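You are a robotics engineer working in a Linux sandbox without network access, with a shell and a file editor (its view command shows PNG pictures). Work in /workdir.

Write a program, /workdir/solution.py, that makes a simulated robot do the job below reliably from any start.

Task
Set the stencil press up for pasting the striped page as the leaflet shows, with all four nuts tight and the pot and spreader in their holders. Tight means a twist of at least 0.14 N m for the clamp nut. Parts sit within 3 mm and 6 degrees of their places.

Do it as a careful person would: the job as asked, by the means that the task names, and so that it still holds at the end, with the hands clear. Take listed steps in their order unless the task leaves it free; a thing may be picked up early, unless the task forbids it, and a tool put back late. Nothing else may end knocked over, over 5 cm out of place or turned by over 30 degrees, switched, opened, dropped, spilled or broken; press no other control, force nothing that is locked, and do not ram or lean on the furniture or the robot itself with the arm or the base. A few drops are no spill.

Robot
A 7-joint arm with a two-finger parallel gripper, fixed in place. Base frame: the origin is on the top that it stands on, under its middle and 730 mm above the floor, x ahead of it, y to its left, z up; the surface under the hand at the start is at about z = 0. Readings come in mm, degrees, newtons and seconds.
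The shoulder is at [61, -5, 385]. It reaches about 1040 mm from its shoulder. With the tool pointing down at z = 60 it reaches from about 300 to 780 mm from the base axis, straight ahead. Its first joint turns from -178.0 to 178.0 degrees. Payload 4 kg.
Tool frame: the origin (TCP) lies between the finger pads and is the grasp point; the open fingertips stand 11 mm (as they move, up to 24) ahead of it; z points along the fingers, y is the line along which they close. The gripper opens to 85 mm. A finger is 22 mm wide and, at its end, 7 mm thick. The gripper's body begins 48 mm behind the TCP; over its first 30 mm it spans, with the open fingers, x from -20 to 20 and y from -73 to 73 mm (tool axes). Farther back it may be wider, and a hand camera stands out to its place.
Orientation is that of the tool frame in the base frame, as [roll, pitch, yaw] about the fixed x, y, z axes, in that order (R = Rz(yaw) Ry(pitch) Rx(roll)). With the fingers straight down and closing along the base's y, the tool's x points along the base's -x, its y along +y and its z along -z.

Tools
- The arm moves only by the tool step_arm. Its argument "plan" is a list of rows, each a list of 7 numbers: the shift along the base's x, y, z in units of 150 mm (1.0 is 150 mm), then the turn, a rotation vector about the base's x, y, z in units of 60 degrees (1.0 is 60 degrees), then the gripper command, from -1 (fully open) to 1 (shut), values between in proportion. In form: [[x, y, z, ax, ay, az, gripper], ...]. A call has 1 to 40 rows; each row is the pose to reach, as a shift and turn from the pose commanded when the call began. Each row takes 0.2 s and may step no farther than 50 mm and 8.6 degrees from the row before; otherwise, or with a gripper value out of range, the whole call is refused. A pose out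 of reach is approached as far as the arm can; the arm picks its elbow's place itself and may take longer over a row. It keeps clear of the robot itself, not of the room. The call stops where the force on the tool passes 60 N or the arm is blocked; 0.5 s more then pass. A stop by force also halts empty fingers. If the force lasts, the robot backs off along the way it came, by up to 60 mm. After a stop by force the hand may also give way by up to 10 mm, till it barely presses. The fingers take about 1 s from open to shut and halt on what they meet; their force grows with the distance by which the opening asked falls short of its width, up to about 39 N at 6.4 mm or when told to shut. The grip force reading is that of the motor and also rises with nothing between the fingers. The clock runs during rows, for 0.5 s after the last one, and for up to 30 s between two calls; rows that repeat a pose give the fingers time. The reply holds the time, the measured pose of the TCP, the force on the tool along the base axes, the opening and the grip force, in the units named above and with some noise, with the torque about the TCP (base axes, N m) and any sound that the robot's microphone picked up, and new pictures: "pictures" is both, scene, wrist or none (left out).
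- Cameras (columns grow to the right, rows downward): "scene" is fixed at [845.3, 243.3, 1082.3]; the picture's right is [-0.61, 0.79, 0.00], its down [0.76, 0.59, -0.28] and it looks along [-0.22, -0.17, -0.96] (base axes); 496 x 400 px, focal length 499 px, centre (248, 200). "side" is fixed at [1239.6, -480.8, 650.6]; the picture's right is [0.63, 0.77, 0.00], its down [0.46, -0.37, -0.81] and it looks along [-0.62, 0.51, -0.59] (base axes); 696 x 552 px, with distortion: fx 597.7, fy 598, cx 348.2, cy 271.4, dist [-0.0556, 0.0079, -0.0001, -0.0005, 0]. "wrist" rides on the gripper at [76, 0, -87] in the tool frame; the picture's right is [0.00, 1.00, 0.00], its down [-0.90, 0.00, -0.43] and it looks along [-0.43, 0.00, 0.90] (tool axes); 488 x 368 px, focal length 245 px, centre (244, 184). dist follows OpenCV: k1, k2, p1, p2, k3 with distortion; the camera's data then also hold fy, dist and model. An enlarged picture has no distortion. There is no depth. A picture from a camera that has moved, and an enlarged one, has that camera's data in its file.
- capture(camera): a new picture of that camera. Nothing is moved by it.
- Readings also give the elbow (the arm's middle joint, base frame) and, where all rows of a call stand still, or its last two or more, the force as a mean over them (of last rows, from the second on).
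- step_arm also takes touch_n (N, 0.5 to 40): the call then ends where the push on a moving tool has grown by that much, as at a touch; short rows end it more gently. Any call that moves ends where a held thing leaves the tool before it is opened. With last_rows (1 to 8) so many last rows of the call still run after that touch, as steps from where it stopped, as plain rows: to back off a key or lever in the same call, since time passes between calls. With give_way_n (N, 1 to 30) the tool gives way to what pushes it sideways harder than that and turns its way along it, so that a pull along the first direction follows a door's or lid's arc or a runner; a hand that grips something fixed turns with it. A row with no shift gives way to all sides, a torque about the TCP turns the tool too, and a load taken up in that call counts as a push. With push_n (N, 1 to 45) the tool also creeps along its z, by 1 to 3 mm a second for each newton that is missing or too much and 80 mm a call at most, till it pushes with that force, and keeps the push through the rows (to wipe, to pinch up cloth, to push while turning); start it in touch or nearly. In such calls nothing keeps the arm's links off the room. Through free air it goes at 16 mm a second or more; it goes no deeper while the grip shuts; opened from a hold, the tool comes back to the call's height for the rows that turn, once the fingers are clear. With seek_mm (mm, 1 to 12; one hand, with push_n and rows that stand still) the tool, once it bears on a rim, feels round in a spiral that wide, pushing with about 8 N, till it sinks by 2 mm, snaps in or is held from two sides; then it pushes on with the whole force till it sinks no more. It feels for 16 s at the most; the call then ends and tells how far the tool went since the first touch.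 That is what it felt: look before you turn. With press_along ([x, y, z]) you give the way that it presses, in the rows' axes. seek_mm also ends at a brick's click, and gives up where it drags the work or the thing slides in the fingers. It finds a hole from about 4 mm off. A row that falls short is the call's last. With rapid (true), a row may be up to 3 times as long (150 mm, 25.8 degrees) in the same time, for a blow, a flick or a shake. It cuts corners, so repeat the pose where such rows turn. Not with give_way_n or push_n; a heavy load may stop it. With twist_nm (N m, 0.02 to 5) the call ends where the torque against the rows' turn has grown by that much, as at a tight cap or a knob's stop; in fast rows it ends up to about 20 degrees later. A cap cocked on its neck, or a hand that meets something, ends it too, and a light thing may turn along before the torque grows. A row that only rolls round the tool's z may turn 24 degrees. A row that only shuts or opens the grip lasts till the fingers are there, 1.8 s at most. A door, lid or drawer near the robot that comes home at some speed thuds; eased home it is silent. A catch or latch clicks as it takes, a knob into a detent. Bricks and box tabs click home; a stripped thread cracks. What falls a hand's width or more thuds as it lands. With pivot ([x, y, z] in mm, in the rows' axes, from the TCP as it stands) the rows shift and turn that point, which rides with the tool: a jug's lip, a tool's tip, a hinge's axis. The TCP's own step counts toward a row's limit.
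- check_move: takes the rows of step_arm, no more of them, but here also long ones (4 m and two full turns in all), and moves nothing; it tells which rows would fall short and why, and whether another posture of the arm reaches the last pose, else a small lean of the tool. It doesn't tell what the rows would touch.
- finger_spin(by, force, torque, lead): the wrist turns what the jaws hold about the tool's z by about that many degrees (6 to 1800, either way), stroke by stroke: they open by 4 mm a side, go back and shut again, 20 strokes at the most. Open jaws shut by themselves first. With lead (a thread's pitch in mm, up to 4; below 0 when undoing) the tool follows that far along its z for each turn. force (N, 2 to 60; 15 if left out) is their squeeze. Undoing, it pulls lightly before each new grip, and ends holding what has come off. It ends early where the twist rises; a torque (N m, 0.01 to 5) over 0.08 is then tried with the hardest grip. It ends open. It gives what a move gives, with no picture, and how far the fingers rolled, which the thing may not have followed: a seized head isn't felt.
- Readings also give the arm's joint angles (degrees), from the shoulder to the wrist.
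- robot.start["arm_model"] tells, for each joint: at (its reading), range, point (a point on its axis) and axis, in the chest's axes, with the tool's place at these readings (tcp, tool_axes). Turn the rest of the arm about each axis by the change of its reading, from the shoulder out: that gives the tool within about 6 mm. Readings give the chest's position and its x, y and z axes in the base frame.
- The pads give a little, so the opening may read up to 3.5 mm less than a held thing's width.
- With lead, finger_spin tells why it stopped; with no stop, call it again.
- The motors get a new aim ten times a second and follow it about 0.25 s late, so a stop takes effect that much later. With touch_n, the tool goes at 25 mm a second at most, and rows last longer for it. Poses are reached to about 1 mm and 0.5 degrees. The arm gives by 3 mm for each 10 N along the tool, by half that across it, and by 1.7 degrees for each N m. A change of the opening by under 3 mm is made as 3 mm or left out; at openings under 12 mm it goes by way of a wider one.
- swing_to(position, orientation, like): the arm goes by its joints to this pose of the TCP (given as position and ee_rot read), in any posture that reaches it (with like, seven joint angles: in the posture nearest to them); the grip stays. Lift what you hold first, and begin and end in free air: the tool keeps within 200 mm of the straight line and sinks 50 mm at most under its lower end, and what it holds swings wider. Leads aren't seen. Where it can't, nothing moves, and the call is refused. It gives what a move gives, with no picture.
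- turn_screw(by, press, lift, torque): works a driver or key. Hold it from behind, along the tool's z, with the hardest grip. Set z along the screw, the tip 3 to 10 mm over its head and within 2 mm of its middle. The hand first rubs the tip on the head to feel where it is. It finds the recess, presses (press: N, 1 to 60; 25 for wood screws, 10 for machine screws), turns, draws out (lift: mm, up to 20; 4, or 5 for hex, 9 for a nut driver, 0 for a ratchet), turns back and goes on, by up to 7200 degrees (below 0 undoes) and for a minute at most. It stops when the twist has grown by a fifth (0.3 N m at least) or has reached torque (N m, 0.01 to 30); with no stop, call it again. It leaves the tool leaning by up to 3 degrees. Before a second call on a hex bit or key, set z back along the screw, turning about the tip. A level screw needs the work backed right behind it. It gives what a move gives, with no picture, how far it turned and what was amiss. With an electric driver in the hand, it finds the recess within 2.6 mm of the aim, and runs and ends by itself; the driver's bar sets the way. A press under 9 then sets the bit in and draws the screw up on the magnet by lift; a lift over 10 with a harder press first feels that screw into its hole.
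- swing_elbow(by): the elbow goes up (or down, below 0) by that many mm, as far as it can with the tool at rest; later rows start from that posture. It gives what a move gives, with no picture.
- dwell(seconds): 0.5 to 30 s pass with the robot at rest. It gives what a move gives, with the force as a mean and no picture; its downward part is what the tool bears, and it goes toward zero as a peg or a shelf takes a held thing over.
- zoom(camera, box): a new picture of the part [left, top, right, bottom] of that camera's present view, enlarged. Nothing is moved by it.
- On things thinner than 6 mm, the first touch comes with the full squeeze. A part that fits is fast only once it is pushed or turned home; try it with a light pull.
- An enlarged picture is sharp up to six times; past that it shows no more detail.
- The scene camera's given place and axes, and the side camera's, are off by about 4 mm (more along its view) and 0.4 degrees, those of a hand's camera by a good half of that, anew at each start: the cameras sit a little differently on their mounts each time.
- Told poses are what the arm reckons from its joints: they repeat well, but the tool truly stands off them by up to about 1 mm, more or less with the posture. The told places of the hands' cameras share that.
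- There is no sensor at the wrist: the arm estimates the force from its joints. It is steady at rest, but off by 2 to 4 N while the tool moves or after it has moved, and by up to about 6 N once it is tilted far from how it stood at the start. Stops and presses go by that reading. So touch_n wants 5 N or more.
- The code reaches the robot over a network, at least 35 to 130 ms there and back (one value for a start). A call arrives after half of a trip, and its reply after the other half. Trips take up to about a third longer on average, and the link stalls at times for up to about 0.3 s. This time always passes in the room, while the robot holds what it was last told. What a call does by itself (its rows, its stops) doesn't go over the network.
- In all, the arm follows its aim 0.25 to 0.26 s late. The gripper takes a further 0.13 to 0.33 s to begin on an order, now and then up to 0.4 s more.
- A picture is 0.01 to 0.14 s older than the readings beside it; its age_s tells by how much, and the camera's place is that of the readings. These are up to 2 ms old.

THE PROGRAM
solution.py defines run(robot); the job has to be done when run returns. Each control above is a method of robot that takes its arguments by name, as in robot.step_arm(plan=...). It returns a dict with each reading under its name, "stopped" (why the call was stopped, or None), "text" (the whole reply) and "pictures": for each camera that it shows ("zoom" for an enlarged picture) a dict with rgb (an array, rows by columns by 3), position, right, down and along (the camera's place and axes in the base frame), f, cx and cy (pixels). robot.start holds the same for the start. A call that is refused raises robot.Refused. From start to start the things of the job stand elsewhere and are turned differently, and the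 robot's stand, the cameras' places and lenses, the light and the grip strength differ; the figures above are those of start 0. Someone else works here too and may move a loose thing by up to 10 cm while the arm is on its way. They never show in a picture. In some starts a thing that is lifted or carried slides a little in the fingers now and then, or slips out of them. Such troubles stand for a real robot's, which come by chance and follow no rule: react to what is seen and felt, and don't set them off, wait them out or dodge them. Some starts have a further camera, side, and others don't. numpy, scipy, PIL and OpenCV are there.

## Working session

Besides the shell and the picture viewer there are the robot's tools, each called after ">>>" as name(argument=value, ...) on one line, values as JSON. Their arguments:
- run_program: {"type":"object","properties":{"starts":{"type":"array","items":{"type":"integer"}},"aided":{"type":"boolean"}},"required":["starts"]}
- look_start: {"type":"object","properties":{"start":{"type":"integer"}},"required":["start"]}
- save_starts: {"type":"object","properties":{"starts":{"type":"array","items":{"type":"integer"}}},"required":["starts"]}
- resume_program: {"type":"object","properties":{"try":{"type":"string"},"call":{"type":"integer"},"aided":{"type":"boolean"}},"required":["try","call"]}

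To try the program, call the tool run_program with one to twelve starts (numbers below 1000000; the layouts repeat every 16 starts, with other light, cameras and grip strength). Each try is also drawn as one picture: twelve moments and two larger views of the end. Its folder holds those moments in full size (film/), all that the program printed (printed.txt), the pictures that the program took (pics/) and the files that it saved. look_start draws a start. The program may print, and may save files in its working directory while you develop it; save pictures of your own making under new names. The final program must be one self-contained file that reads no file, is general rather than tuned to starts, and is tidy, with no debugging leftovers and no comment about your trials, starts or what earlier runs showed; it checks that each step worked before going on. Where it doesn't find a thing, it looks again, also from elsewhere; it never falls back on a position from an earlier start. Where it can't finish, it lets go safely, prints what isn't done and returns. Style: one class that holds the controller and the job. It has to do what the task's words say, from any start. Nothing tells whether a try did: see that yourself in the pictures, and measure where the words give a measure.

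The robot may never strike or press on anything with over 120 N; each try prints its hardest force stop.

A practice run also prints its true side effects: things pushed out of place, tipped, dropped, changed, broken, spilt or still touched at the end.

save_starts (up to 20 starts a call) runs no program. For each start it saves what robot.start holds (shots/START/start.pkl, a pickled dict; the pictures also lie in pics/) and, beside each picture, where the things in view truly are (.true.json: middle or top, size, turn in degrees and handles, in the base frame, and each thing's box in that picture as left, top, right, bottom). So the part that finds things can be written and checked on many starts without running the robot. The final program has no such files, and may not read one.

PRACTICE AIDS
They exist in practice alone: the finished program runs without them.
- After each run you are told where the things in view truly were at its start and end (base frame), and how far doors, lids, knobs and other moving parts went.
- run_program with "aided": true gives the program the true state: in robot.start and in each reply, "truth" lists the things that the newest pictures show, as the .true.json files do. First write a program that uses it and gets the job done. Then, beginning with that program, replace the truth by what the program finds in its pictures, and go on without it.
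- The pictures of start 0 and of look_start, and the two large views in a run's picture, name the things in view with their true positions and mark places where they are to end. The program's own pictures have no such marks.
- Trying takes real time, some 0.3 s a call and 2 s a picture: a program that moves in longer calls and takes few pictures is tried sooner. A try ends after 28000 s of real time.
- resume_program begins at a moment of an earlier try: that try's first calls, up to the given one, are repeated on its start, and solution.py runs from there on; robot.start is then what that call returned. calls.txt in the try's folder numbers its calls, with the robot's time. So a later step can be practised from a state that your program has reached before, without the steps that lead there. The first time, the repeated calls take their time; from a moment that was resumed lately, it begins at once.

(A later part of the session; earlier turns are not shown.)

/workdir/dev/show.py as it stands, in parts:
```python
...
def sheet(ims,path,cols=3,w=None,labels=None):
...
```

```bash
cd /workdir; cat src/20_arm.py; cat src/30_vision.py
```

```text
class PressSetter:
    """The controller of the arm and the job."""

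    def __init__(self, robot):
        self.robot = robot
        model = robot.start["arm_model"]
        points = np.array(model["point"])
        self.shoulder = np.array([*points[0, :2], robot.start["chest position"][2]])
        self.upper_arm = np.linalg.norm(points[3] - points[1])
        self.forearm = np.linalg.norm(points[5] - points[3])
        self.hand_length = np.linalg.norm(model["tcp"] - points[5])
        told = self.camera_pose(robot.start["pictures"]["wrist"]) @ inverse(CAMERA)
        self.bias = np.array(robot.start["position"]) - told[:3, 3]
        self.note(robot.start)
        self.commanded = self.tool.copy()
        self.grip_command = -1.0
        self.mount = np.eye(4)
        self.white = np.ones(3)
        self.press = None
        self.leaflet = None
        self.parts = []
        self.held = None

    # ------------------------------------------------------------ kinematics

    def posture(self, pose):
        """Azimuth, shoulder, elbow, wrist swing (two) and wrist twist; None out of reach."""
        offset = pose[:3, 3] - self.hand_length * pose[:3, 2] - self.shoulder
        a, b = self.upper_arm, self.forearm
        cosine = (offset @ offset - a * a - b * b) / (2 * a * b)
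        elbow = np.arccos(np.clip(cosine, -1, 1))
        pitch = np.arctan2(np.hypot(*offset[:2]), offset[2])
        pitch -= np.arctan2(b * np.sin(elbow), a + b * np.cos(elbow))
        arm = np.degrees([np.arctan2(offset[1], offset[0]), pitch, elbow])
        wrist = (turn(Z, arm[0]) @ turn(Y, arm[1] + arm[2])).T[:3, :3] @ pose[:3, :3]
        swing = unit(np.array([-wrist[1, 2], wrist[0, 2], 0]))
        swing *= np.degrees(np.arccos(np.clip(wrist[2, 2], -1, 1)))
        rest = turn(-swing)[:3, :3] @ wrist
        return np.array([*arm, *swing[:2], np.degrees(np.arctan2(rest[1, 0], -rest[0, 0]))])

    def pose_of(self, posture):
        azimuth, pitch, elbow, swing_x, swing_y, twist = posture
        return (shift(self.shoulder) @ turn(Z, azimuth) @ turn(Y, pitch)
                @ shift(0, 0, self.upper_arm) @ turn(Y, elbow) @ shift(0, 0, self.forearm)
                @ turn([swing_x, swing_y, 0]) @ turn(Z, 180 - twist)
                @ shift(0, 0, self.hand_length))

    @staticmethod
    def joint_angles(posture):
        azimuth, pitch, elbow, swing_x, swing_y, twist = posture
        side = 1 if swing_y >= 0 else -1
        roll = np.degrees(np.arctan2(side * swing_x, side * swing_y))
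        return [azimuth, pitch, 0.0, elbow, roll, side * np.hypot(swing_x, swing_y), twist - roll]

    def reachable(self, pose):
        posture = self.posture(pose)
        azimuth, _, _, elbow, _, bend, roll = self.joint_angles(posture)
        return (20 < elbow < 141 and abs(azimuth) < 150 and abs(bend) < 108
                and abs(posture[5]) < 160 and abs(roll) < 165)

    def present_posture(self):
        posture, roll = self.posture(self.tool), self.reading["joint angles"][6]
        if abs(posture[5] - roll) > 240:
            posture[5] += 360 * np.sign(roll)
        return posture

    # ------------------------------------------------------------ the room

    def solids(self, without=None):
        """Everything that is known to stand in the room."""
        found = [posed(STAND, np.eye(4)), posed(FIXTURES + SHAPES["press"].solids, self.press)]
        if self.leaflet is not None:
            found.append(posed(SHAPES["leaflet"].solids, self.leaflet @ LEAFLET_FACE))
        found += [posed(SHAPES[part.kind].solids, part.pose) for part in self.parts
                  if part is not without and part is not self.held]
        return np.vstack(found)

    def hand_fits(self, pose, opening, solids, finger_gap, body_gap):
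        ends, body = hand_skin(round(opening))
        return (clearance(solids, carry(pose, ends), finger_gap) >= finger_gap
                and clearance(solids, carry(pose, body), body_gap) >= body_gap)

    def arm_fits(self, posture):
        """Whether the two long links keep clear of the leaflet."""
        if self.leaflet is None:
            return True
        upper = shift(self.shoulder) @ turn(Z, posture[0]) @ turn(Y, posture[1])
        lower = upper @ shift(0, 0, self.upper_arm) @ turn(Y, posture[2])
        line = np.linspace(0.1, 1, 10)[:, None] * Z
        points = np.vstack([carry(upper, line * self.upper_arm), carry(lower, line * self.forearm)])
        leaflet = posed(SHAPES["leaflet"].solids, self.leaflet @ LEAFLET_FACE)
        return gaps(leaflet, points).min() > 68

    # ------------------------------------------------------------ moving

    def note(self, reply):
        self.reading = reply
        self.tool = shift(np.array(reply["position"]) - self.bias)
        self.tool[:3, :3] = Rotation.from_euler("xyz", reply["ee_rot"], degrees=True).as_matrix()
        self.opening = reply["opening"]

    def follow(self, poses, **options):
        """Runs through the poses; tells why the arm stopped early, or None."""
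        for first in range(0, len(poses), 40):
            chunk = poses[first:first + 40]
            steps = [difference(self.commanded, pose) for pose in chunk]
            plan = [[*(offset / 150).tolist(), *(spin / 60).tolist(), float(self.grip_command)]
                    for offset, spin in steps]
            self.note(self.robot.step_arm(plan=plan, **options))
            if self.reading["stopped"]:
                self.commanded = self.tool.copy()
                return self.reading["stopped"]
            self.commanded = chunk[-1].copy()
        return None

    @staticmethod
    def between(start, end, step):
        offset, spin = difference(start, end)
        count = max(1, int(np.ceil(max(np.linalg.norm(offset) / step, np.linalg.norm(spin) / 8))))
        return [moved(start, offset * k / count, spin * k / count) for k in range(1, count + 1)]

    def glide(self, target, step=15.0, **options):
        """Goes along a straight line, by so many mm a row."""
        return self.follow(self.between(self.commanded, target, step), **options)

    def set_opening(self, opening):
        self.grip_command = np.clip(1 - 2 * opening / 85, -1, 1)
        self.follow([self.commanded])

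    def route(self, target):
        """Poses through free air to the target, arching as high as need be; None if none do."""
        start, end = self.present_posture(), self.posture(target)
        solids = self.solids()
        load = None if self.held is None else carry(self.held.in_hand, SHAPES[self.held.kind].skin)
        count = int(max(np.abs(end - start).max() / 7, distance(self.tool, target) / 25, 2)) + 1

        def room(pose):
            ends, body = hand_skin(round(self.opening))
            points = [ends[::4], body] + ([] if load is None else [load])
            return min(clearance(solids, carry(pose, cloud), 25) for cloud in points)

        ends_room = np.array([room(self.tool), room(target)])
        for arch in (0, 4, 8, 13, 20, 28, 38):
            shares = np.linspace(0, 1, count + arch // 2 + 1)[1:-1]
            poses = []
            for share in shares:
                posture = start + share * (end - start)
                posture[1] -= arch * np.sqrt(np.sin(np.pi * share))
                pose = self.pose_of(posture)
                gone = np.array([distance(pose, self.tool), distance(pose, target)])
                needed = min(22, *(ends_room - 2 + 0.15 * gone))
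                if not self.arm_fits(posture) or room(pose) < needed:
                    break
                poses.append(pose)
            else:
                return poses + [target]
        return None

    def travel(self, target):
        """Goes through free air to the target; tells whether the tool got there."""
        for _ in range(3):
            corners = self.route(target)
            if corners is None:
                return False
            rows = self.rows_along([self.commanded] + corners)
            stopped = self.follow(rows)
            if stopped and self.held is not None and self.opening < 3:
                return False
            offset, spin = difference(self.tool, target)
            if np.linalg.norm(offset) < 3 and np.linalg.norm(spin) < 2:
                return True
            self.commanded = self.tool.copy()
            self.straighten_elbow()
        return False

    @staticmethod
    def rows_along(corners):
        """Rows at an even pace along a chain of poses, slower at both ends."""
        steps = [difference(a, b) for a, b in zip(corners, corners[1:])]
        lengths = [max(np.linalg.norm(offset) / 42, np.linalg.norm(spin) / 8, 1e-6)
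                   for offset, spin in steps]
        ends = np.concatenate([[0], np.cumsum(lengths)])
        paces = np.array([0.5] + [1.0] * int(np.ceil(ends[-1] - 0.9)) + [0.4])
        rows = []
        for run in np.cumsum(paces) * ends[-1] / paces.sum():
            index = min(np.searchsorted(ends, run) - 1, len(steps) - 1)
            share = (run - ends[index]) / lengths[index]
            rows.append(moved(corners[index], steps[index][0] * share, steps[index][1] * share))
        return rows

    def swing(self, target):
        """Goes by the joints into the plain, elbow-up posture at the target."""
        orientation = Rotation.from_matrix(target[:3, :3]).as_euler("xyz", degrees=True)
        try:
            self.note(self.robot.swing_to(
                position=(target[:3, 3] + self.bias).tolist(), orientation=orientation.tolist(),
                like=[float(angle) for angle in self.joint_angles(self.posture(target))]))
        except self.robot.Refused:
            return False
        self.commanded = self.tool.copy() if self.reading["stopped"] else target.copy()
        return not self.reading["stopped"]

    def straighten_elbow(self):
        """Rises well clear of everything and takes the plain posture there."""
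        posture = self.present_posture()
        while self.pose_of(posture)[2, 3] < 400 and posture[1] > -20:
            posture[1] -= 2
        self.follow(self.rows_along([self.commanded, self.pose_of(posture)]))
        posture[2:] = np.clip(posture[2:], [30, -20, 20, -120], [130, 20, 90, 120])
        self.swing(self.pose_of(posture))

    # ------------------------------------------------------------ pictures

    @staticmethod
    def camera_pose(picture):
        pose = shift(picture["position"])
        axes = np.array([picture["right"], picture["down"], picture["along"]]).T
        pose[:3, :3] = Rotation.from_matrix(axes).as_matrix()
        return pose

    def view_of(self, picture, on_hand=True):
        told = self.camera_pose(picture)
        return Record(image=cv2.GaussianBlur(picture["rgb"].astype(np.float32), (0, 0), 0.8),
                      told=told, tool=told @ inverse(CAMERA) if on_hand else None,
                      opening=self.opening, focal=picture["f"],
                      centre=np.array([picture["cx"], picture["cy"]]) - 0.5)

    def eye(self, view):
        """The pose of the camera that took a view."""
        return view.told if view.tool is None else view.told @ self.mount

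    def project(self, view, points):
        local = carry(inverse(self.eye(view)), points)
        return view.centre + view.focal * local[..., :2] / np.maximum(local[..., 2:], 1)

    def ray(self, view, pixels):
        flat = (np.asarray(pixels, float) - view.centre) / view.focal
        local = np.concatenate([flat, np.ones_like(flat[..., :1])], -1)
        return unit(local @ self.eye(view)[:3, :3].T)

    def on_level(self, view, pixels, height):
        """Where the rays through pixels meet a level plane."""
        origin, rays = self.eye(view)[:3, 3], self.ray(view, pixels)
        return origin + rays * (height - origin[2]) / np.minimum(rays[..., 2:], -0.05)

    @staticmethod
    def colours(image, pixels):
        """The colours at an array of rows of pixels."""
        pixels = pixels.astype(np.float32)
        return cv2.remap(image, pixels[..., 0], pixels[..., 1], cv2.INTER_LINEAR)

    @staticmethod
    def in_frame(view, pixels, margin=2):
        size = np.array(view.image.shape[1::-1])
        return ((pixels >= margin) & (pixels <= size - 1 - margin)).all(-1)

    @staticmethod
    def hand_solids(view):
        ends, links = fingers(view.opening)
        solids = posed(ends + links + WRIST, view.tool)
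        solids[:, 3:6] += [0.8, 0.2, 0.8]
        return solids

    def look(self, points=None):
        """A picture of the hand camera: whole, or enlarged round some points."""
        if points is None:
            return self.view_of(self.robot.capture(camera="wrist")["pictures"]["wrist"])
        whole = self.robot.start["pictures"]["wrist"]
        size = np.array(whole["rgb"].shape[1::-1], float)
        frame = Record(told=self.tool @ CAMERA, tool=self.tool, focal=whole["f"],
                       centre=np.array([whole["cx"], whole["cy"]]))
        pixels = np.clip(self.project(frame, points), 0, size)
        low, high = pixels.min(0), pixels.max(0)
        half = size / 2 * np.clip(((high - low + 22) / size).max(), 1 / 6, 1)
        middle = np.clip((low + high) / 2, half, size - half)
        if half[0] > 0.47 * size[0]:
            return self.look()
        area = np.concatenate([middle - half, middle + half]).round().tolist()
        return self.view_of(self.robot.zoom(camera="wrist", box=area)["pictures"]["zoom"])

    # ------------------------------------------------------------ fitting edges

    def visible_edges(self, kind, pose, view, others):
        """The edge samples of a thing that a view should show, in the thing's frame."""
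        edges = SHAPES[kind].edges
        eye = self.eye(view)[:3, 3]
        sight = unit(carry(inverse(pose), eye) - edges[:, :3])
        a, b = (edges[:, 6:9] * sight).sum(1), (edges[:, 9:12] * sight).sum(1)
        sort = edges[:, 18]
        outline = (a * b < 0) & (sort != PRINTED)
        crease = (np.minimum(a, b) > 0.15) & (sort == SHARP)
        edges = edges.copy()
        edges[crease, 15:18] = ANY
        keep = outline | crease | ((a > 0.17) & (sort == PRINTED))
        keep &= np.abs((edges[:, 3:6] * sight).sum(1)) < 0.97
        keep &= self.in_frame(view, self.project(view, carry(pose, edges[:, :3])), 5)
        edges, sight = edges[keep], sight[keep]
        if not len(edges):
            return edges
        lifted = carry(pose, edges[:, :3] + 0.5 * edges[:, 12:15] + 1.2 * sight)
        own = [] if kind == "leaflet" else [posed(SHAPES[kind].solids, pose)]
        solids = np.vstack([others, self.hand_solids(view)] + own)
        solids = solids[solids[:, 2] + np.linalg.norm(solids[:, 3:6], axis=1) > lifted[:, 2].min()]
        return edges[~hidden(solids, eye, lifted)]

    def match_edges(self, edges, pose, view, reach):
        """Searches the picture across each edge sample, as far as the reach (mm)."""
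        points = carry(pose, edges[:, :3])
        pixels = self.project(view, points)
        along, outward = (self.project(view, carry(pose, edges[:, :3] + 0.1 * way)) - pixels
                          for way in (edges[:, 3:6], edges[:, 12:15]))
        along = unit(along)
        normals = along[:, ::-1] * [1, -1]
        normals *= np.where((normals * outward).sum(1) < 0, -1, 1)[:, None]
        scale = view.focal / carry(inverse(self.eye(view)), points)[:, 2]
        span = np.maximum(reach * scale, 2.0)
        step = np.maximum(span / 12, 0.5)
        offsets = np.arange(-14, 15) * step[:, None]
        line = pixels[:, None] + offsets[..., None] * normals[:, None]
        aside = (along * np.maximum(step, 1)[:, None])[:, None]
        profile = sum(self.colours(view.image, line + k * aside) for k in (-1, 0, 1)) / 3
        profile /= profile.mean(1, keepdims=True) + 25
        change = (profile[:, 4:] + profile[:, 3:-1] - profile[:, 1:-3] - profile[:, :-4]) / 2
        cue = edges[:, 15:18]
        known = np.abs(cue).sum(1) > 0
        strength = np.where(known[:, None], (change * cue[:, None]).sum(2),
                            np.linalg.norm(change, axis=2) / 2)
        strength *= self.in_frame(view, line[:, :-4], 0) & self.in_frame(view, line[:, 4:], 0)
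        offsets = offsets[:, 2:-2]
        peaks = (strength[:, 1:-1] >= strength[:, :-2]) & (strength[:, 1:-1] > strength[:, 2:])
        rating = peaks * strength[:, 1:-1] * np.exp(-(offsets[:, 1:-1] / span[:, None]) ** 2)
        rating *= np.abs(offsets[:, 1:-1]) <= span[:, None]
        rows, best = np.arange(len(edges)), rating.argmax(1) + 1
        before, peak, after = (strength[rows, best + k] for k in (-1, 0, 1))
        fine = 0.5 * (before - after) / np.minimum(before - 2 * peak + after, -1e-6)
        found = offsets[rows, best] + np.clip(fine, -1, 1) * step
        weight = np.clip((peak - 0.012) / 0.04, 0, 1) * (rating.max(1) > 0)
        return Record(view=view, points=edges[:, :3], normals=normals, scale=scale, span=span,
                      pixels=pixels + found[:, None] * normals, weight=weight, known=known)

    def misses(self, match, pose):
        """How many pixels each sample lies off the edge that was found for it."""
        pixels = self.project(match.view, carry(pose, match.points))
        return ((pixels - match.pixels) * match.normals).sum(1)

    @staticmethod
    def trust(match, misses, reach):
        """Robust weights of matched samples; far off, only edges of known colour count fully."""
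        share = np.where(match.known | (reach < 1.3), 1.0, 0.25)
        noise = np.hypot(0.7, 0.3 * reach * match.scale)
        return match.weight * share / (1 + (misses / noise) ** 2) ** 2 / noise ** 2

    def fit(self, kind, guess, views, reach, spread, axes=None, without=None):
        """The pose of a thing that best explains the views, and the share of edges that agree.

        spread tells how far the guess may be off along and about the axes of a frame.
        """
        others = self.solids(without)
        others = others[others[:, 3:6].max(1) < 500]
        axes = np.eye(3) if axes is None else axes[:3, :3]
        whiten = np.kron(np.eye(2), axes.T) / np.array(spread, float)[:, None]
        prior = whiten.T @ whiten
        pose, matches = guess, []
        reaches = [reach * 0.7 ** k for k in range(12) if reach * 0.7 ** k > 0.55] + [0.5, 0.5]
        for reach in reaches:
            seen = [(self.visible_edges(kind, pose, view, others), view) for view in views]
            matches = [self.match_edges(edges, pose, view, reach) for edges, view in seen
                       if len(edges) > 4]
            for _ in range(3):
                normal = prior.copy()
                pull = prior @ np.concatenate(difference(guess, pose))
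                for match in matches:
                    misses, slopes = self.misses(match, pose), self.slopes(match, pose)
                    weighted = slopes.T * self.trust(match, misses, reach) * max(1, reach) ** 2
                    normal += weighted @ slopes
                    pull += weighted @ misses
                step = -np.linalg.solve(normal, pull)
                pose = moved(pose, step[:3], step[3:])
        agree = [match.weight * (np.abs(self.misses(match, pose)) < 1 + 0.25 * match.scale)
                 for match in matches]
        agree = np.concatenate(agree + [np.zeros(8)])
        return pose, agree.mean()

    def slopes(self, match, pose):
        """How the misses change with a shift and a turn of the pose."""
        eye = self.eye(match.view)
        points = carry(pose, match.points)
        local = carry(inverse(eye), points)
        depthwise = -(match.normals * local[:, :2]).sum(1) / local[:, 2]
        by_shift = np.column_stack([match.normals, depthwise]) @ eye[:3, :3].T
        by_shift *= (match.view.focal / local[:, 2])[:, None]
        return np.hstack([by_shift, np.radians(np.cross(points - pose[:3, 3], by_shift))])

    def calibrate(self, views):
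        """Finds how the camera sits on its mount, together with the pose of the press."""
        def varied(step):
            mount = start_mount @ moved(np.eye(4), step[:3], step[3:6])
            return mount, moved(start_press, step[6:9], step[9] * Z)

        start_mount, start_press, state = self.mount, self.press, np.zeros(10)
        prior = np.diag(1 / np.array([3, 3, 3, 0.4, 0.4, 0.4, 10, 10, 0.06, 3]) ** 2)
        nothing = posed(STAND, np.eye(4))
        for reach in (7, 5, 4, 3, 2, 1.5, 1, 0.7, 0.5):
            seen = [(self.visible_edges("press", self.press, view, nothing), view) for view in views]
            matches = [self.match_edges(edges, self.press, view, reach) for edges, view in seen
                       if len(edges) > 4]

            def all_misses(step):
                self.mount, self.press = varied(step)
                return [self.misses(match, self.press) for match in matches]

            for _ in range(3):
                nudged = [np.concatenate(all_misses(state + 0.01 * way)) for way in np.eye(10)]
                misses = all_misses(state)
                weights = np.concatenate([self.trust(match, miss, reach)
                                          for match, miss in zip(matches, misses)])
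                weights *= 0.2 * max(1, reach) ** 2
                misses = np.concatenate(misses)
                slopes = (np.array(nudged) - misses) / 0.01
                state = state - np.linalg.solve((slopes * weights) @ slopes.T + prior,
                                                (slopes * weights) @ misses + prior @ state)
            self.mount, self.press = varied(state)
        return np.mean(np.abs(misses) < 1.2)
```

```bash
cd /workdir; for f in dev/*.py tmp/t1.py; do echo "#### $f"; cat $f; done; nproc; free -g
```

```text
#### dev/base.py
import numpy as np, pickle, time
from scipy.spatial.transform import Rotation as Rot
np.set_printoptions(precision=2,suppress=True,linewidth=170)
def down(yaw):
    a=np.radians(yaw); c,s=np.cos(a),np.sin(a)
    return np.array([[c,s,0],[s,-c,0],[0,0,-1.]])
def rv(axis,deg):
    axis=np.array(axis,float); return Rot.from_rotvec(axis/np.linalg.norm(axis)*np.radians(deg)).as_matrix()
class Base:
    def __init__(s,robot):
        s.robot=robot; s.take(robot.start); s.cp=s.p.copy(); s.cR=s.R.copy(); s.g=-1. if s.r['opening']>80 else 1.; s.shots=[]
    def take(s,r):
        s.r=r; s.p=np.array(r['position'],float); s.R=Rot.from_euler('xyz',r['ee_rot'],degrees=True).as_matrix(); s.q=np.array(r['joint angles'])
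    def say(s,tag=''):
        r=s.r
        print(tag,'t',r['clock'],'p',s.p,'e',s.p-s.cp,'er',np.degrees(Rot.from_matrix(s.R@s.cR.T).as_rotvec()),'F',r['wrist_force'],'T',r['ft_torque'],'op',r['opening'],r['gripper_force'],'q',s.q,r['stopped'] or '')
    def move(s,p=None,R=None,g=None,step=40.,hold=0,**kw):
        p=s.cp if p is None else np.array(p,float); R=s.cR if R is None else R
        if g is not None: s.g=g
        d=p-s.cp; w=np.degrees(Rot.from_matrix(R@s.cR.T).as_rotvec())
        n=int(max(1,np.ceil(np.linalg.norm(d)/step),np.ceil(np.linalg.norm(w)/8.)))
        n=min(n,40-hold)
        rows=[[*(d*k/n/150),*(w*k/n/60),s.g] for k in range(1,n+1)]
        rows+=[rows[-1]]*hold
        r=s.robot.step_arm(plan=[[float(x) for x in row] for row in rows],**kw); s.take(r)
        s.cp,s.cR=p.copy(),R.copy()
        if r['stopped']: s.cp,s.cR=s.p.copy(),s.R.copy()
        return r
    def swing(s,p,R,like=None):
        kw={} if like is None else {'like':[float(x) for x in like]}
        r=s.robot.swing_to(position=[float(x) for x in p],orientation=[float(x) for x in Rot.from_matrix(R).as_euler('xyz',degrees=True)],**kw)
        s.take(r); s.cp,s.cR=np.array(p,float),R.copy(); return r
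    def snap(s,tag,box=None,cam='wrist'):
        if box is None: r=s.robot.capture(camera=cam); pic=r['pictures'][cam]
        else: r=s.robot.zoom(camera=cam,box=[float(x) for x in box]); pic=r['pictures']['zoom']
        pic=dict(pic,tag=tag,p=s.p.copy(),R=s.R.copy(),q=s.q.copy(),truth=r.get('truth'),opening=s.r['opening']); s.shots.append(pic); return pic
    def aim(s,tag,X,half,cam='wrist'):
        if cam=='wrist':
            c=s.p+s.R@[76,0,-87.5]; rt=s.R[:,1]; dn=s.R@[-.9024,0,-.4308]; al=s.R@[-.4308,0,.9024]; f,cx,cy=245.3,244,184
        else:
            P=s.robot.start['pictures'][cam]; c,rt,dn,al,f,cx,cy=[P[k] for k in('position','right','down','along','f','cx','cy')]
        d=np.array(X)-c; z=d@al; u=cx+f*d@rt/z; v=cy+f*d@dn/z; h=max(f*half/z,cx/6/1.0); hv=h*cy/cx
        u=np.clip(u,h,2*cx-h); v=np.clip(v,hv,2*cy-hv)
        return s.snap(tag,[u-h,v-hv,u+h,v+hv],cam)
    def save(s,name='shots.pkl'):
        pickle.dump(s.shots,open(name,'wb'))
#### dev/geo.py
import sys; sys.path.insert(0,'/workdir/dev')
from base import *
import cv2
from scipy.optimize import least_squares
def T4(R=np.eye(3),p=(0,0,0)):
    T=np.eye(4); T[:3,:3]=R; T[:3,3]=p; return T
def exp6(x): return T4(Rot.from_rotvec(np.radians(x[3:6])).as_matrix(),x[:3])
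def camT(s):
    M=np.array([s['right'],s['down'],s['along']]).T; U,_,V=np.linalg.svd(M); return T4(U@V,s['position'])
def proj(s,C,P):
    d=(P-C[:3,3])@C[:3,:3]; return np.stack([s['cx']+s['f']*d[...,0]/d[...,2]-.5,s['cy']+s['f']*d[...,1]/d[...,2]-.5],-1)
def ortho(s,C,F,z,x0,x1,y0,y1,res):
    X,Y=np.meshgrid(np.arange(x0,x1,res),np.arange(y1,y0,-res))
    P=np.stack([X,Y,X*0+z],-1)@F[:3,:3].T+F[:3,3]
    uv=proj(s,C,P).astype(np.float32)
    return cv2.remap(s['rgb'],uv[...,0],uv[...,1],cv2.INTER_LINEAR)
def grid(im,x0,x1,y0,y1,res,step=10):
    im=im.copy()
    for x in range(int(np.ceil(x0/step))*step,int(x1),step):
        u=int(round((x-x0)/res)); cv2.line(im,(u,0),(u,8),(255,255,0),1); 
        if x%(2*step)==0: cv2.putText(im,str(x),(u-10,20),0,.35,(255,255,0),1)
        for y in range(int(np.ceil(y0/step))*step,int(y1),step):
            v=int(round((y1-y)/res)); cv2.circle(im,(u,v),0,(0,0,255),-1)
    for y in range(int(np.ceil(y0/step))*step,int(y1),step):
        v=int(round((y1-y)/res)); cv2.line(im,(0,v),(8,v),(255,255,0),1)
        if y%(2*step)==0: cv2.putText(im,str(y),(10,v+4),0,.35,(255,255,0),1)
    return im
#### dev/off.py
import sys; sys.path.insert(0,'/workdir'); sys.path.insert(0,'/workdir/dev')
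import pickle, numpy as np, cv2, time
from press import *
from show import sheet
np.set_printoptions(precision=2,suppress=True,linewidth=170)
class Fake:
    Refused=Exception
    def __init__(s,k): s.start=pickle.load(open(f'/workdir/shots/{k}/start.pkl','rb'))
def views(J,S):
    V=[]
    for s in S:
        J.opening=s['opening']; v=J.view_of(s); v.rgb=s['rgb']; v.tag=s.get('tag'); V.append(v)
    return V
def overlay(J,v,items,up=2):
    im=cv2.resize(np.clip(getattr(v,'rgb',v.image),0,255).astype(np.uint8),None,fx=up,fy=up,interpolation=cv2.INTER_CUBIC)
    for kind,pose in items:
        e=J.visible_edges(kind,pose,v,posed(STAND,np.eye(4)))
        if len(e)<5: continue
        m=J.match_edges(e,pose,v,.5); ok=m.weight*(np.abs(J.misses(m,pose))<1+.25*m.scale)
        for p,o in zip(J.project(v,carry(pose,e[:,:3])),ok):
            cv2.circle(im,tuple(int(x) for x in np.round(((p+.5)*up-.5)*8)),10,(0,255,0) if o>.5 else (0,0,255),-1,cv2.LINE_AA,3)
    return im
def rel(J,P):
    L=inverse(J.press)@P; return f"{L[:3,3]} z{L[:3,2]} yaw {np.degrees(np.arctan2(L[1,0],L[0,0])):.2f}"
#### dev/show.py
import pickle, sys, numpy as np
from PIL import Image, ImageDraw
def sheet(ims,path,cols=3,w=None,labels=None):
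    w=w or ims[0].shape[1]; h=int(w*368/488)
    rows=(len(ims)+cols-1)//cols
    W=Image.new('RGB',(cols*w,rows*h))
    for i,im in enumerate(ims):
        I=Image.fromarray(np.ascontiguousarray(im)).resize((w,h),Image.LANCZOS)
        if labels: ImageDraw.Draw(I).text((3,3),str(labels[i]),fill=(255,255,0),stroke_width=1,stroke_fill=(0,0,0))
        W.paste(I,((i%cols)*w,(i//cols)*h))
    W.save(path)
if __name__=='__main__':
    S=pickle.load(open(sys.argv[1],'rb'))
    idx=[int(x) for x in sys.argv[2].split(',')] if len(sys.argv)>2 and sys.argv[2]!='all' else range(len(S))
    cols=int(sys.argv[3]) if len(sys.argv)>3 else 3
    w=int(sys.argv[4]) if len(sys.argv)>4 else 488
    sheet([S[i]['rgb'] for i in idx],'/workdir/tmp/v.png',cols,w,[f"{i} {S[i].get('tag')}" for i in idx])
#### dev/truth.py
import json, numpy as np
def things(s):
    T={}
    for c in ('scene','side','wrist'):
        try: t=json.load(open(f'/workdir/shots/{s}/pics/000_{c}.true.json'))['things']
        except Exception: continue
        for x in t: T[(x['name'],tuple(x['centre']))]=x
    return list(T.values())
def press(T):
    pg=[x for x in T if 'page' in x['name']][0]; a=np.radians(pg['yaw']); R=np.array([[np.cos(a),-np.sin(a)],[np.sin(a),np.cos(a)]])
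    return np.array(pg['centre'][:2])-R@[-235,-39.6]*1.0, pg['yaw'], R
#### tmp/t1.py
import sys; sys.path.insert(0,'/workdir/dev')
from off import *
J=PressSetter(Fake(2)); S=pickle.load(open('runs/007_start2/shots.pkl','rb')); V=views(J,S)
for p in (J.tool,V[6].tool,V[10].tool): print(J.posture(p),np.array(J.joint_angles(J.posture(p))),abs(J.pose_of(J.posture(p))-p).max())
print(S[6]['q'],S[10]['q'])
J.press=shift(536,-8,0)@turn(Z,46)
t=time.time(); print(J.calibrate(V[:6]),difference(np.eye(4),J.mount),J.press[:3,3],time.time()-t)
W=J.press
t=time.time(); pin,s=J.fit('pin',W@shift(139,161,24),V[6:10],4,[5,5,5,20,20,20]); print(rel(J,pin),s,time.time()-t)
pot,s=J.fit('pot',W@shift(210,-89,30),[V[10],V[12]],4,[5,5,5,20,20,20]); print(rel(J,pot),s)
sp,s=J.fit('spreader',W@shift(239,6,21)@turn(Y,90)@turn(Z,90),[V[11],V[13],V[14]],4,[5,5,5,10,10,10]); print(rel(J,sp),s)
lf,s=J.fit('leaflet',W@shift(-4,246,0)@turn(Z,-5),[V[17],V[21]],8,[10,10,.1,.1,.1,5]); print(rel(J,lf),s, (lf@shift(0,96.5,0))[:3,3])
ims=[overlay(J,V[i],[('pin',pin),('pot',pot),('spreader',sp)]) for i in (7,9,10,11,14)]+[overlay(J,V[i],[('press',J.press),('leaflet',lf)]) for i in (1,18,19)]
S5=pickle.load(open('runs/005_start0/shots.pkl','rb'))
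for i,op in ((10,85),(11,85),(13,0),(14,0)):
    s=S5[i]; v=J.view_of(s,False); im=s['rgb'].copy(); T=shift(s['p']); T[:3,:3]=s['R']
    e,l=fingers(op)
    for *c,hx,hy,hz,r in e+l+WRIST+BEHIND_CAMERA:
        pts=surface([[*c,hx,hy,hz,r]],10); h=cv2.convexHull(J.project(v,carry(T,pts)).astype(np.float32)); cv2.polylines(im,[h.astype(np.int32)],True,(0,255,0),1)
    ims.append(im)
sheet(ims,'tmp/v.png',3,650)
2
               total        used        free      shared  buff/cache   available
Mem:               3           0           3           0           0           3
Swap:              0           0           0
```

View /workdir/start0/pics/000_scene.png

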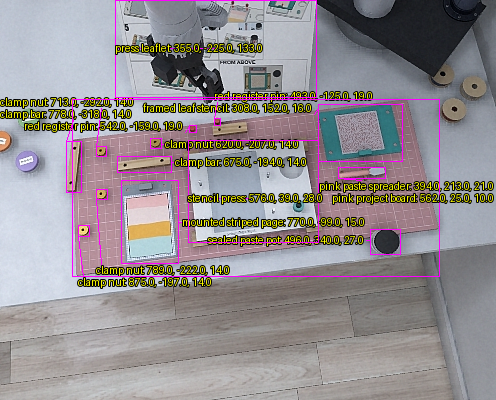

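View /workdir/start0/pics/000_side.png

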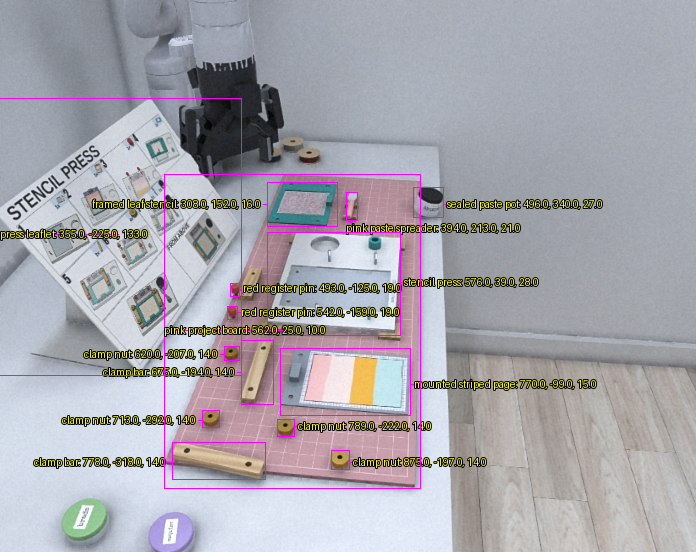

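```bash
cd /workdir; cat shots/0/pics/000_scene.true.json | head -c 2500; echo; python3 - <<'E'
import pickle,sys
sys.path.insert(0,'dev')
from show import sheet
ims=[];lab=[]
for k in range(16):
    s=pickle.load(open(f'shots/{k}/start.pkl','rb'))
    ims.append(s['pictures']['scene']['rgb']); lab.append(k)
    print(k,s['position'],s['ee_rot'],list(s['pictures']),s['pictures']['scene']['position'],s['pictures']['scene']['rgb'].shape, s['pictures']['wrist']['f'], s['pictures']['wrist']['rgb'].shape, [k for k in s['pictures']['scene'] if k!='rgb'])
sheet(ims,'tmp/v.png',4,480,lab)
E
```

```text
{"time_s": 0.0, "things": [{"name": "mounted striped page", "centre": [770.0, -99.0, 15.0], "size": [114.0, 178.0, 15.0], "yaw": 135.0, "tilt": 0, "foot_top_z": [8.0, 23.0], "box": [121, 180, 178, 263]}, {"name": "framed leaf stencil", "centre": [308.0, 152.0, 16.0], "size": [176.0, 124.0, 15.0], "yaw": 135.0, "tilt": 0, "foot_top_z": [8.0, 23.0], "box": [318, 104, 402, 161]}, {"name": "red register pin", "centre": [493.0, -125.0, 19.0], "size": [14.0, 14.0, 21.0], "yaw": -107.0, "tilt": 0, "foot_top_z": [8.0, 29.0], "box": [214, 118, 220, 125]}, {"name": "clamp bar", "centre": [675.0, -194.0, 14.0], "size": [20.0, 120.0, 12.0], "yaw": -135.0, "tilt": 0, "foot_top_z": [8.0, 20.0], "box": [117, 156, 171, 172]}, {"name": "red register pin", "centre": [542.0, -159.0, 19.0], "size": [14.0, 14.0, 21.0], "yaw": -9.0, "tilt": 0, "foot_top_z": [8.0, 29.0], "box": [189, 125, 196, 132]}, {"name": "clamp bar", "centre": [778.0, -318.0, 14.0], "size": [20.0, 120.0, 12.0], "yaw": 127.0, "tilt": 0, "foot_top_z": [8.0, 20.0], "box": [66, 141, 81, 192]}, {"name": "sealed paste pot", "centre": [496.0, 340.0, 27.0], "size": [52.0, 52.0, 44.0], "yaw": 77.0, "tilt": 13, "foot_top_z": [-2.0, 56.0], "box":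 [370, 229, 400, 254]}, {"name": "pink paste spreader", "centre": [394.0, 213.0, 21.0], "size": [20.0, 12.0, 104.0], "yaw": -135.0, "tilt": 90, "foot_top_z": [13.0, 28.0], "box": [338, 167, 385, 178]}, {"name": "clamp nut", "centre": [713.0, -292.0, 14.0], "size": [22.0, 22.0, 12.0], "yaw": 14.0, "tilt": 0, "foot_top_z": [8.0, 20.0], "box": [96, 146, 106, 156]}, {"name": "clamp nut", "centre": [620.0, -207.0, 14.0], "size": [22.0, 22.0, 12.0], "yaw": 15.0, "tilt": 0, "foot_top_z": [8.0, 20.0], "box": [150, 138, 161, 148]}, {"name": "clamp nut", "centre": [789.0, -222.0, 14.0], "size": [22.0, 22.0, 12.0], "yaw": 173.0, "tilt": 0, "foot_top_z": [8.0, 20.0], "box": [96, 189, 107, 199]}, {"name": "clamp nut", "centre": [875.0, -197.0, 14.0], "size": [22.0, 22.0, 12.0], "yaw": 92.0, "tilt": 0, "foot_top_z": [8.0, 20.0], "box": [78, 225, 89, 236]}, {"name": "press leaflet", "centre": [355.0, -225.0, 133.0], "size": [420.0, 193.0, 265.0], "yaw": 128.0, "tilt": 0, "foot_top_z": [0.0, 265.0], "box": [115, 0, 316, 97]}, {"name": "stencil press", "centre": [576.0, 39.0, 28.0], "size": [266.0, 204.0, 39.0], "yaw": 135.0, "tilt": 0, "foot_top_z": [8.0, 47.0], "box": [188, 140, 318, 242]}, {"name": "pink project board", "centre": [562.0, 25.0, 10.0], "size": [800.0, 320.0, 19.0], "yaw": 135
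0 [552.3, -121.8, 283.3] [180.0, 0.0, -179.9] ['scene', 'wrist', 'side'] [ 845.3  243.3 1082.3] (400, 496, 3) 245.3 (368, 488, 3) ['position', 'right', 'down', 'along', 'f', 'cx', 'cy', 'age_s']
1 [284.2, -361.5, 354.9] [-180.0, 0.0, 180.0] ['scene', 'wrist', 'side'] [ 853.5  -10.9 1103.1] (400, 496, 3) 245.3 (368, 488, 3) ['position', 'right', 'down', 'along', 'f', 'cx', 'cy', 'age_s']
2 [406.7, 99.5, 315.9] [179.9, 0.1, 180.0] ['scene', 'wrist', 'side'] [ 717.5 -178.7 1089.2] (400, 496, 3) 245.3 (368, 488, 3) ['position', 'right', 'down', 'along', 'f', 'cx', 'cy', 'age_s']
3 [412.1, 188.8, 344.3] [180.0, 0.1, 179.9] ['scene', 'wrist', 'side'] [ 922.9 -381.7  659.8] (400, 496, 3) 245.3 (368, 488, 3) ['position', 'right', 'down', 'along', 'f', 'cx', 'cy', 'age_s']
4 [573.6, -46.6, 247.7] [180.0, 0.1, -179.9] ['scene', 'wrist', 'side'] [ 955.8  120.8 1059.6] (400, 496, 3) 245.3 (368, 488, 3) ['position', 'right', 'down', 'along', 'f', 'cx', 'cy', 'age_s']
5 [362.5, -285.0, 304.4] [-180.0, 0.0, 180.0] ['scene', 'wrist', 'side'] [ 653.5 -328.2 1098.8] (400, 496, 3) 245.3 (368, 488, 3) ['position', 'right', 'down', 'along', 'f', 'cx', 'cy', 'age_s']
6 [513.7, 290.3, 277.7] [180.0, 0.1, 180.0] ['scene', 'wrist', 'side'] [ 636.7  136.5 1124.5] (400, 496, 3) 245.3 (368, 488, 3) ['position', 'right', 'down', 'along', 'f', 'cx', 'cy', 'age_s']
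7 [199.0, -414.5, 332.8] [-180.0, 0.0, -180.0] ['scene', 'wrist', 'side'] [ 540.1 -515.7 1046.9] (400, 496, 3) 245.3 (368, 488, 3) ['position', 'right', 'down', 'along', 'f', 'cx', 'cy', 'age_s']
8 [514.2, -176.0, 301.9] [-180.0, 0.0, -180.0] ['scene', 'wrist', 'side'] [ 707.2  476.  1391.8] (400, 496, 3) 245.3 (368, 488, 3) ['position', 'right', 'down', 'along', 'f', 'cx', 'cy', 'age_s']
9 [459.8, -290.6, 356.0] [-179.8, -0.1, -179.6] ['scene', 'wrist', 'side'] [1197.7   19.5  861. ] (400, 496, 3) 245.3 (368, 488, 3) ['position', 'right', 'down', 'along', 'f', 'cx', 'cy', 'age_s']
10 [505.8, 132.6, 262.3] [180.0, 0.0, 180.0] ['scene', 'wrist', 'side'] [ 975.2  182.3 1399.6] (400, 496, 3) 245.3 (368, 488, 3) ['position', 'right', 'down', 'along', 'f', 'cx', 'cy', 'age_s']
11 [522.9, -73.1, 262.8] [-180.0, 0.1, -180.0] ['scene', 'wrist', 'side'] [ 561.3 -543.7  512.5] (400, 496, 3) 245.3 (368, 488, 3) ['position', 'right', 'down', 'along', 'f', 'cx', 'cy', 'age_s']
12 [454.1, 298.7, 343.3] [180.0, 0.0, -180.0] ['scene', 'wrist', 'side'] [ 689.5 -168.4 1104.7] (400, 496, 3) 245.3 (368, 488, 3) ['position', 'right', 'down', 'along', 'f', 'cx', 'cy', 'age_s']
13 [412.8, 353.5, 267.9] [180.0, 0.0, -179.9] ['scene', 'wrist', 'side'] [1163.5 -409.5  703.1] (400, 496, 3) 245.3 (368, 488, 3) ['position', 'right', 'down', 'along', 'f', 'cx', 'cy', 'age_s']
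14 [513.2, -212.4, 320.4] [180.0, 0.0, 180.0] ['scene', 'wrist', 'side'] [ 945.3  236.4 1055.6] (400, 496, 3) 245.3 (368, 488, 3) ['position', 'right', 'down', 'along', 'f', 'cx', 'cy', 'age_s']
15 [373.9, -281.5, 266.8] [179.9, 0.0, 180.0] ['scene', 'wrist', 'side'] [ 957.6  171.6 1367.6] (400, 496, 3) 245.3 (368, 488, 3) ['position', 'right', 'down', 'along', 'f', 'cx', 'cy', 'age_s']
```

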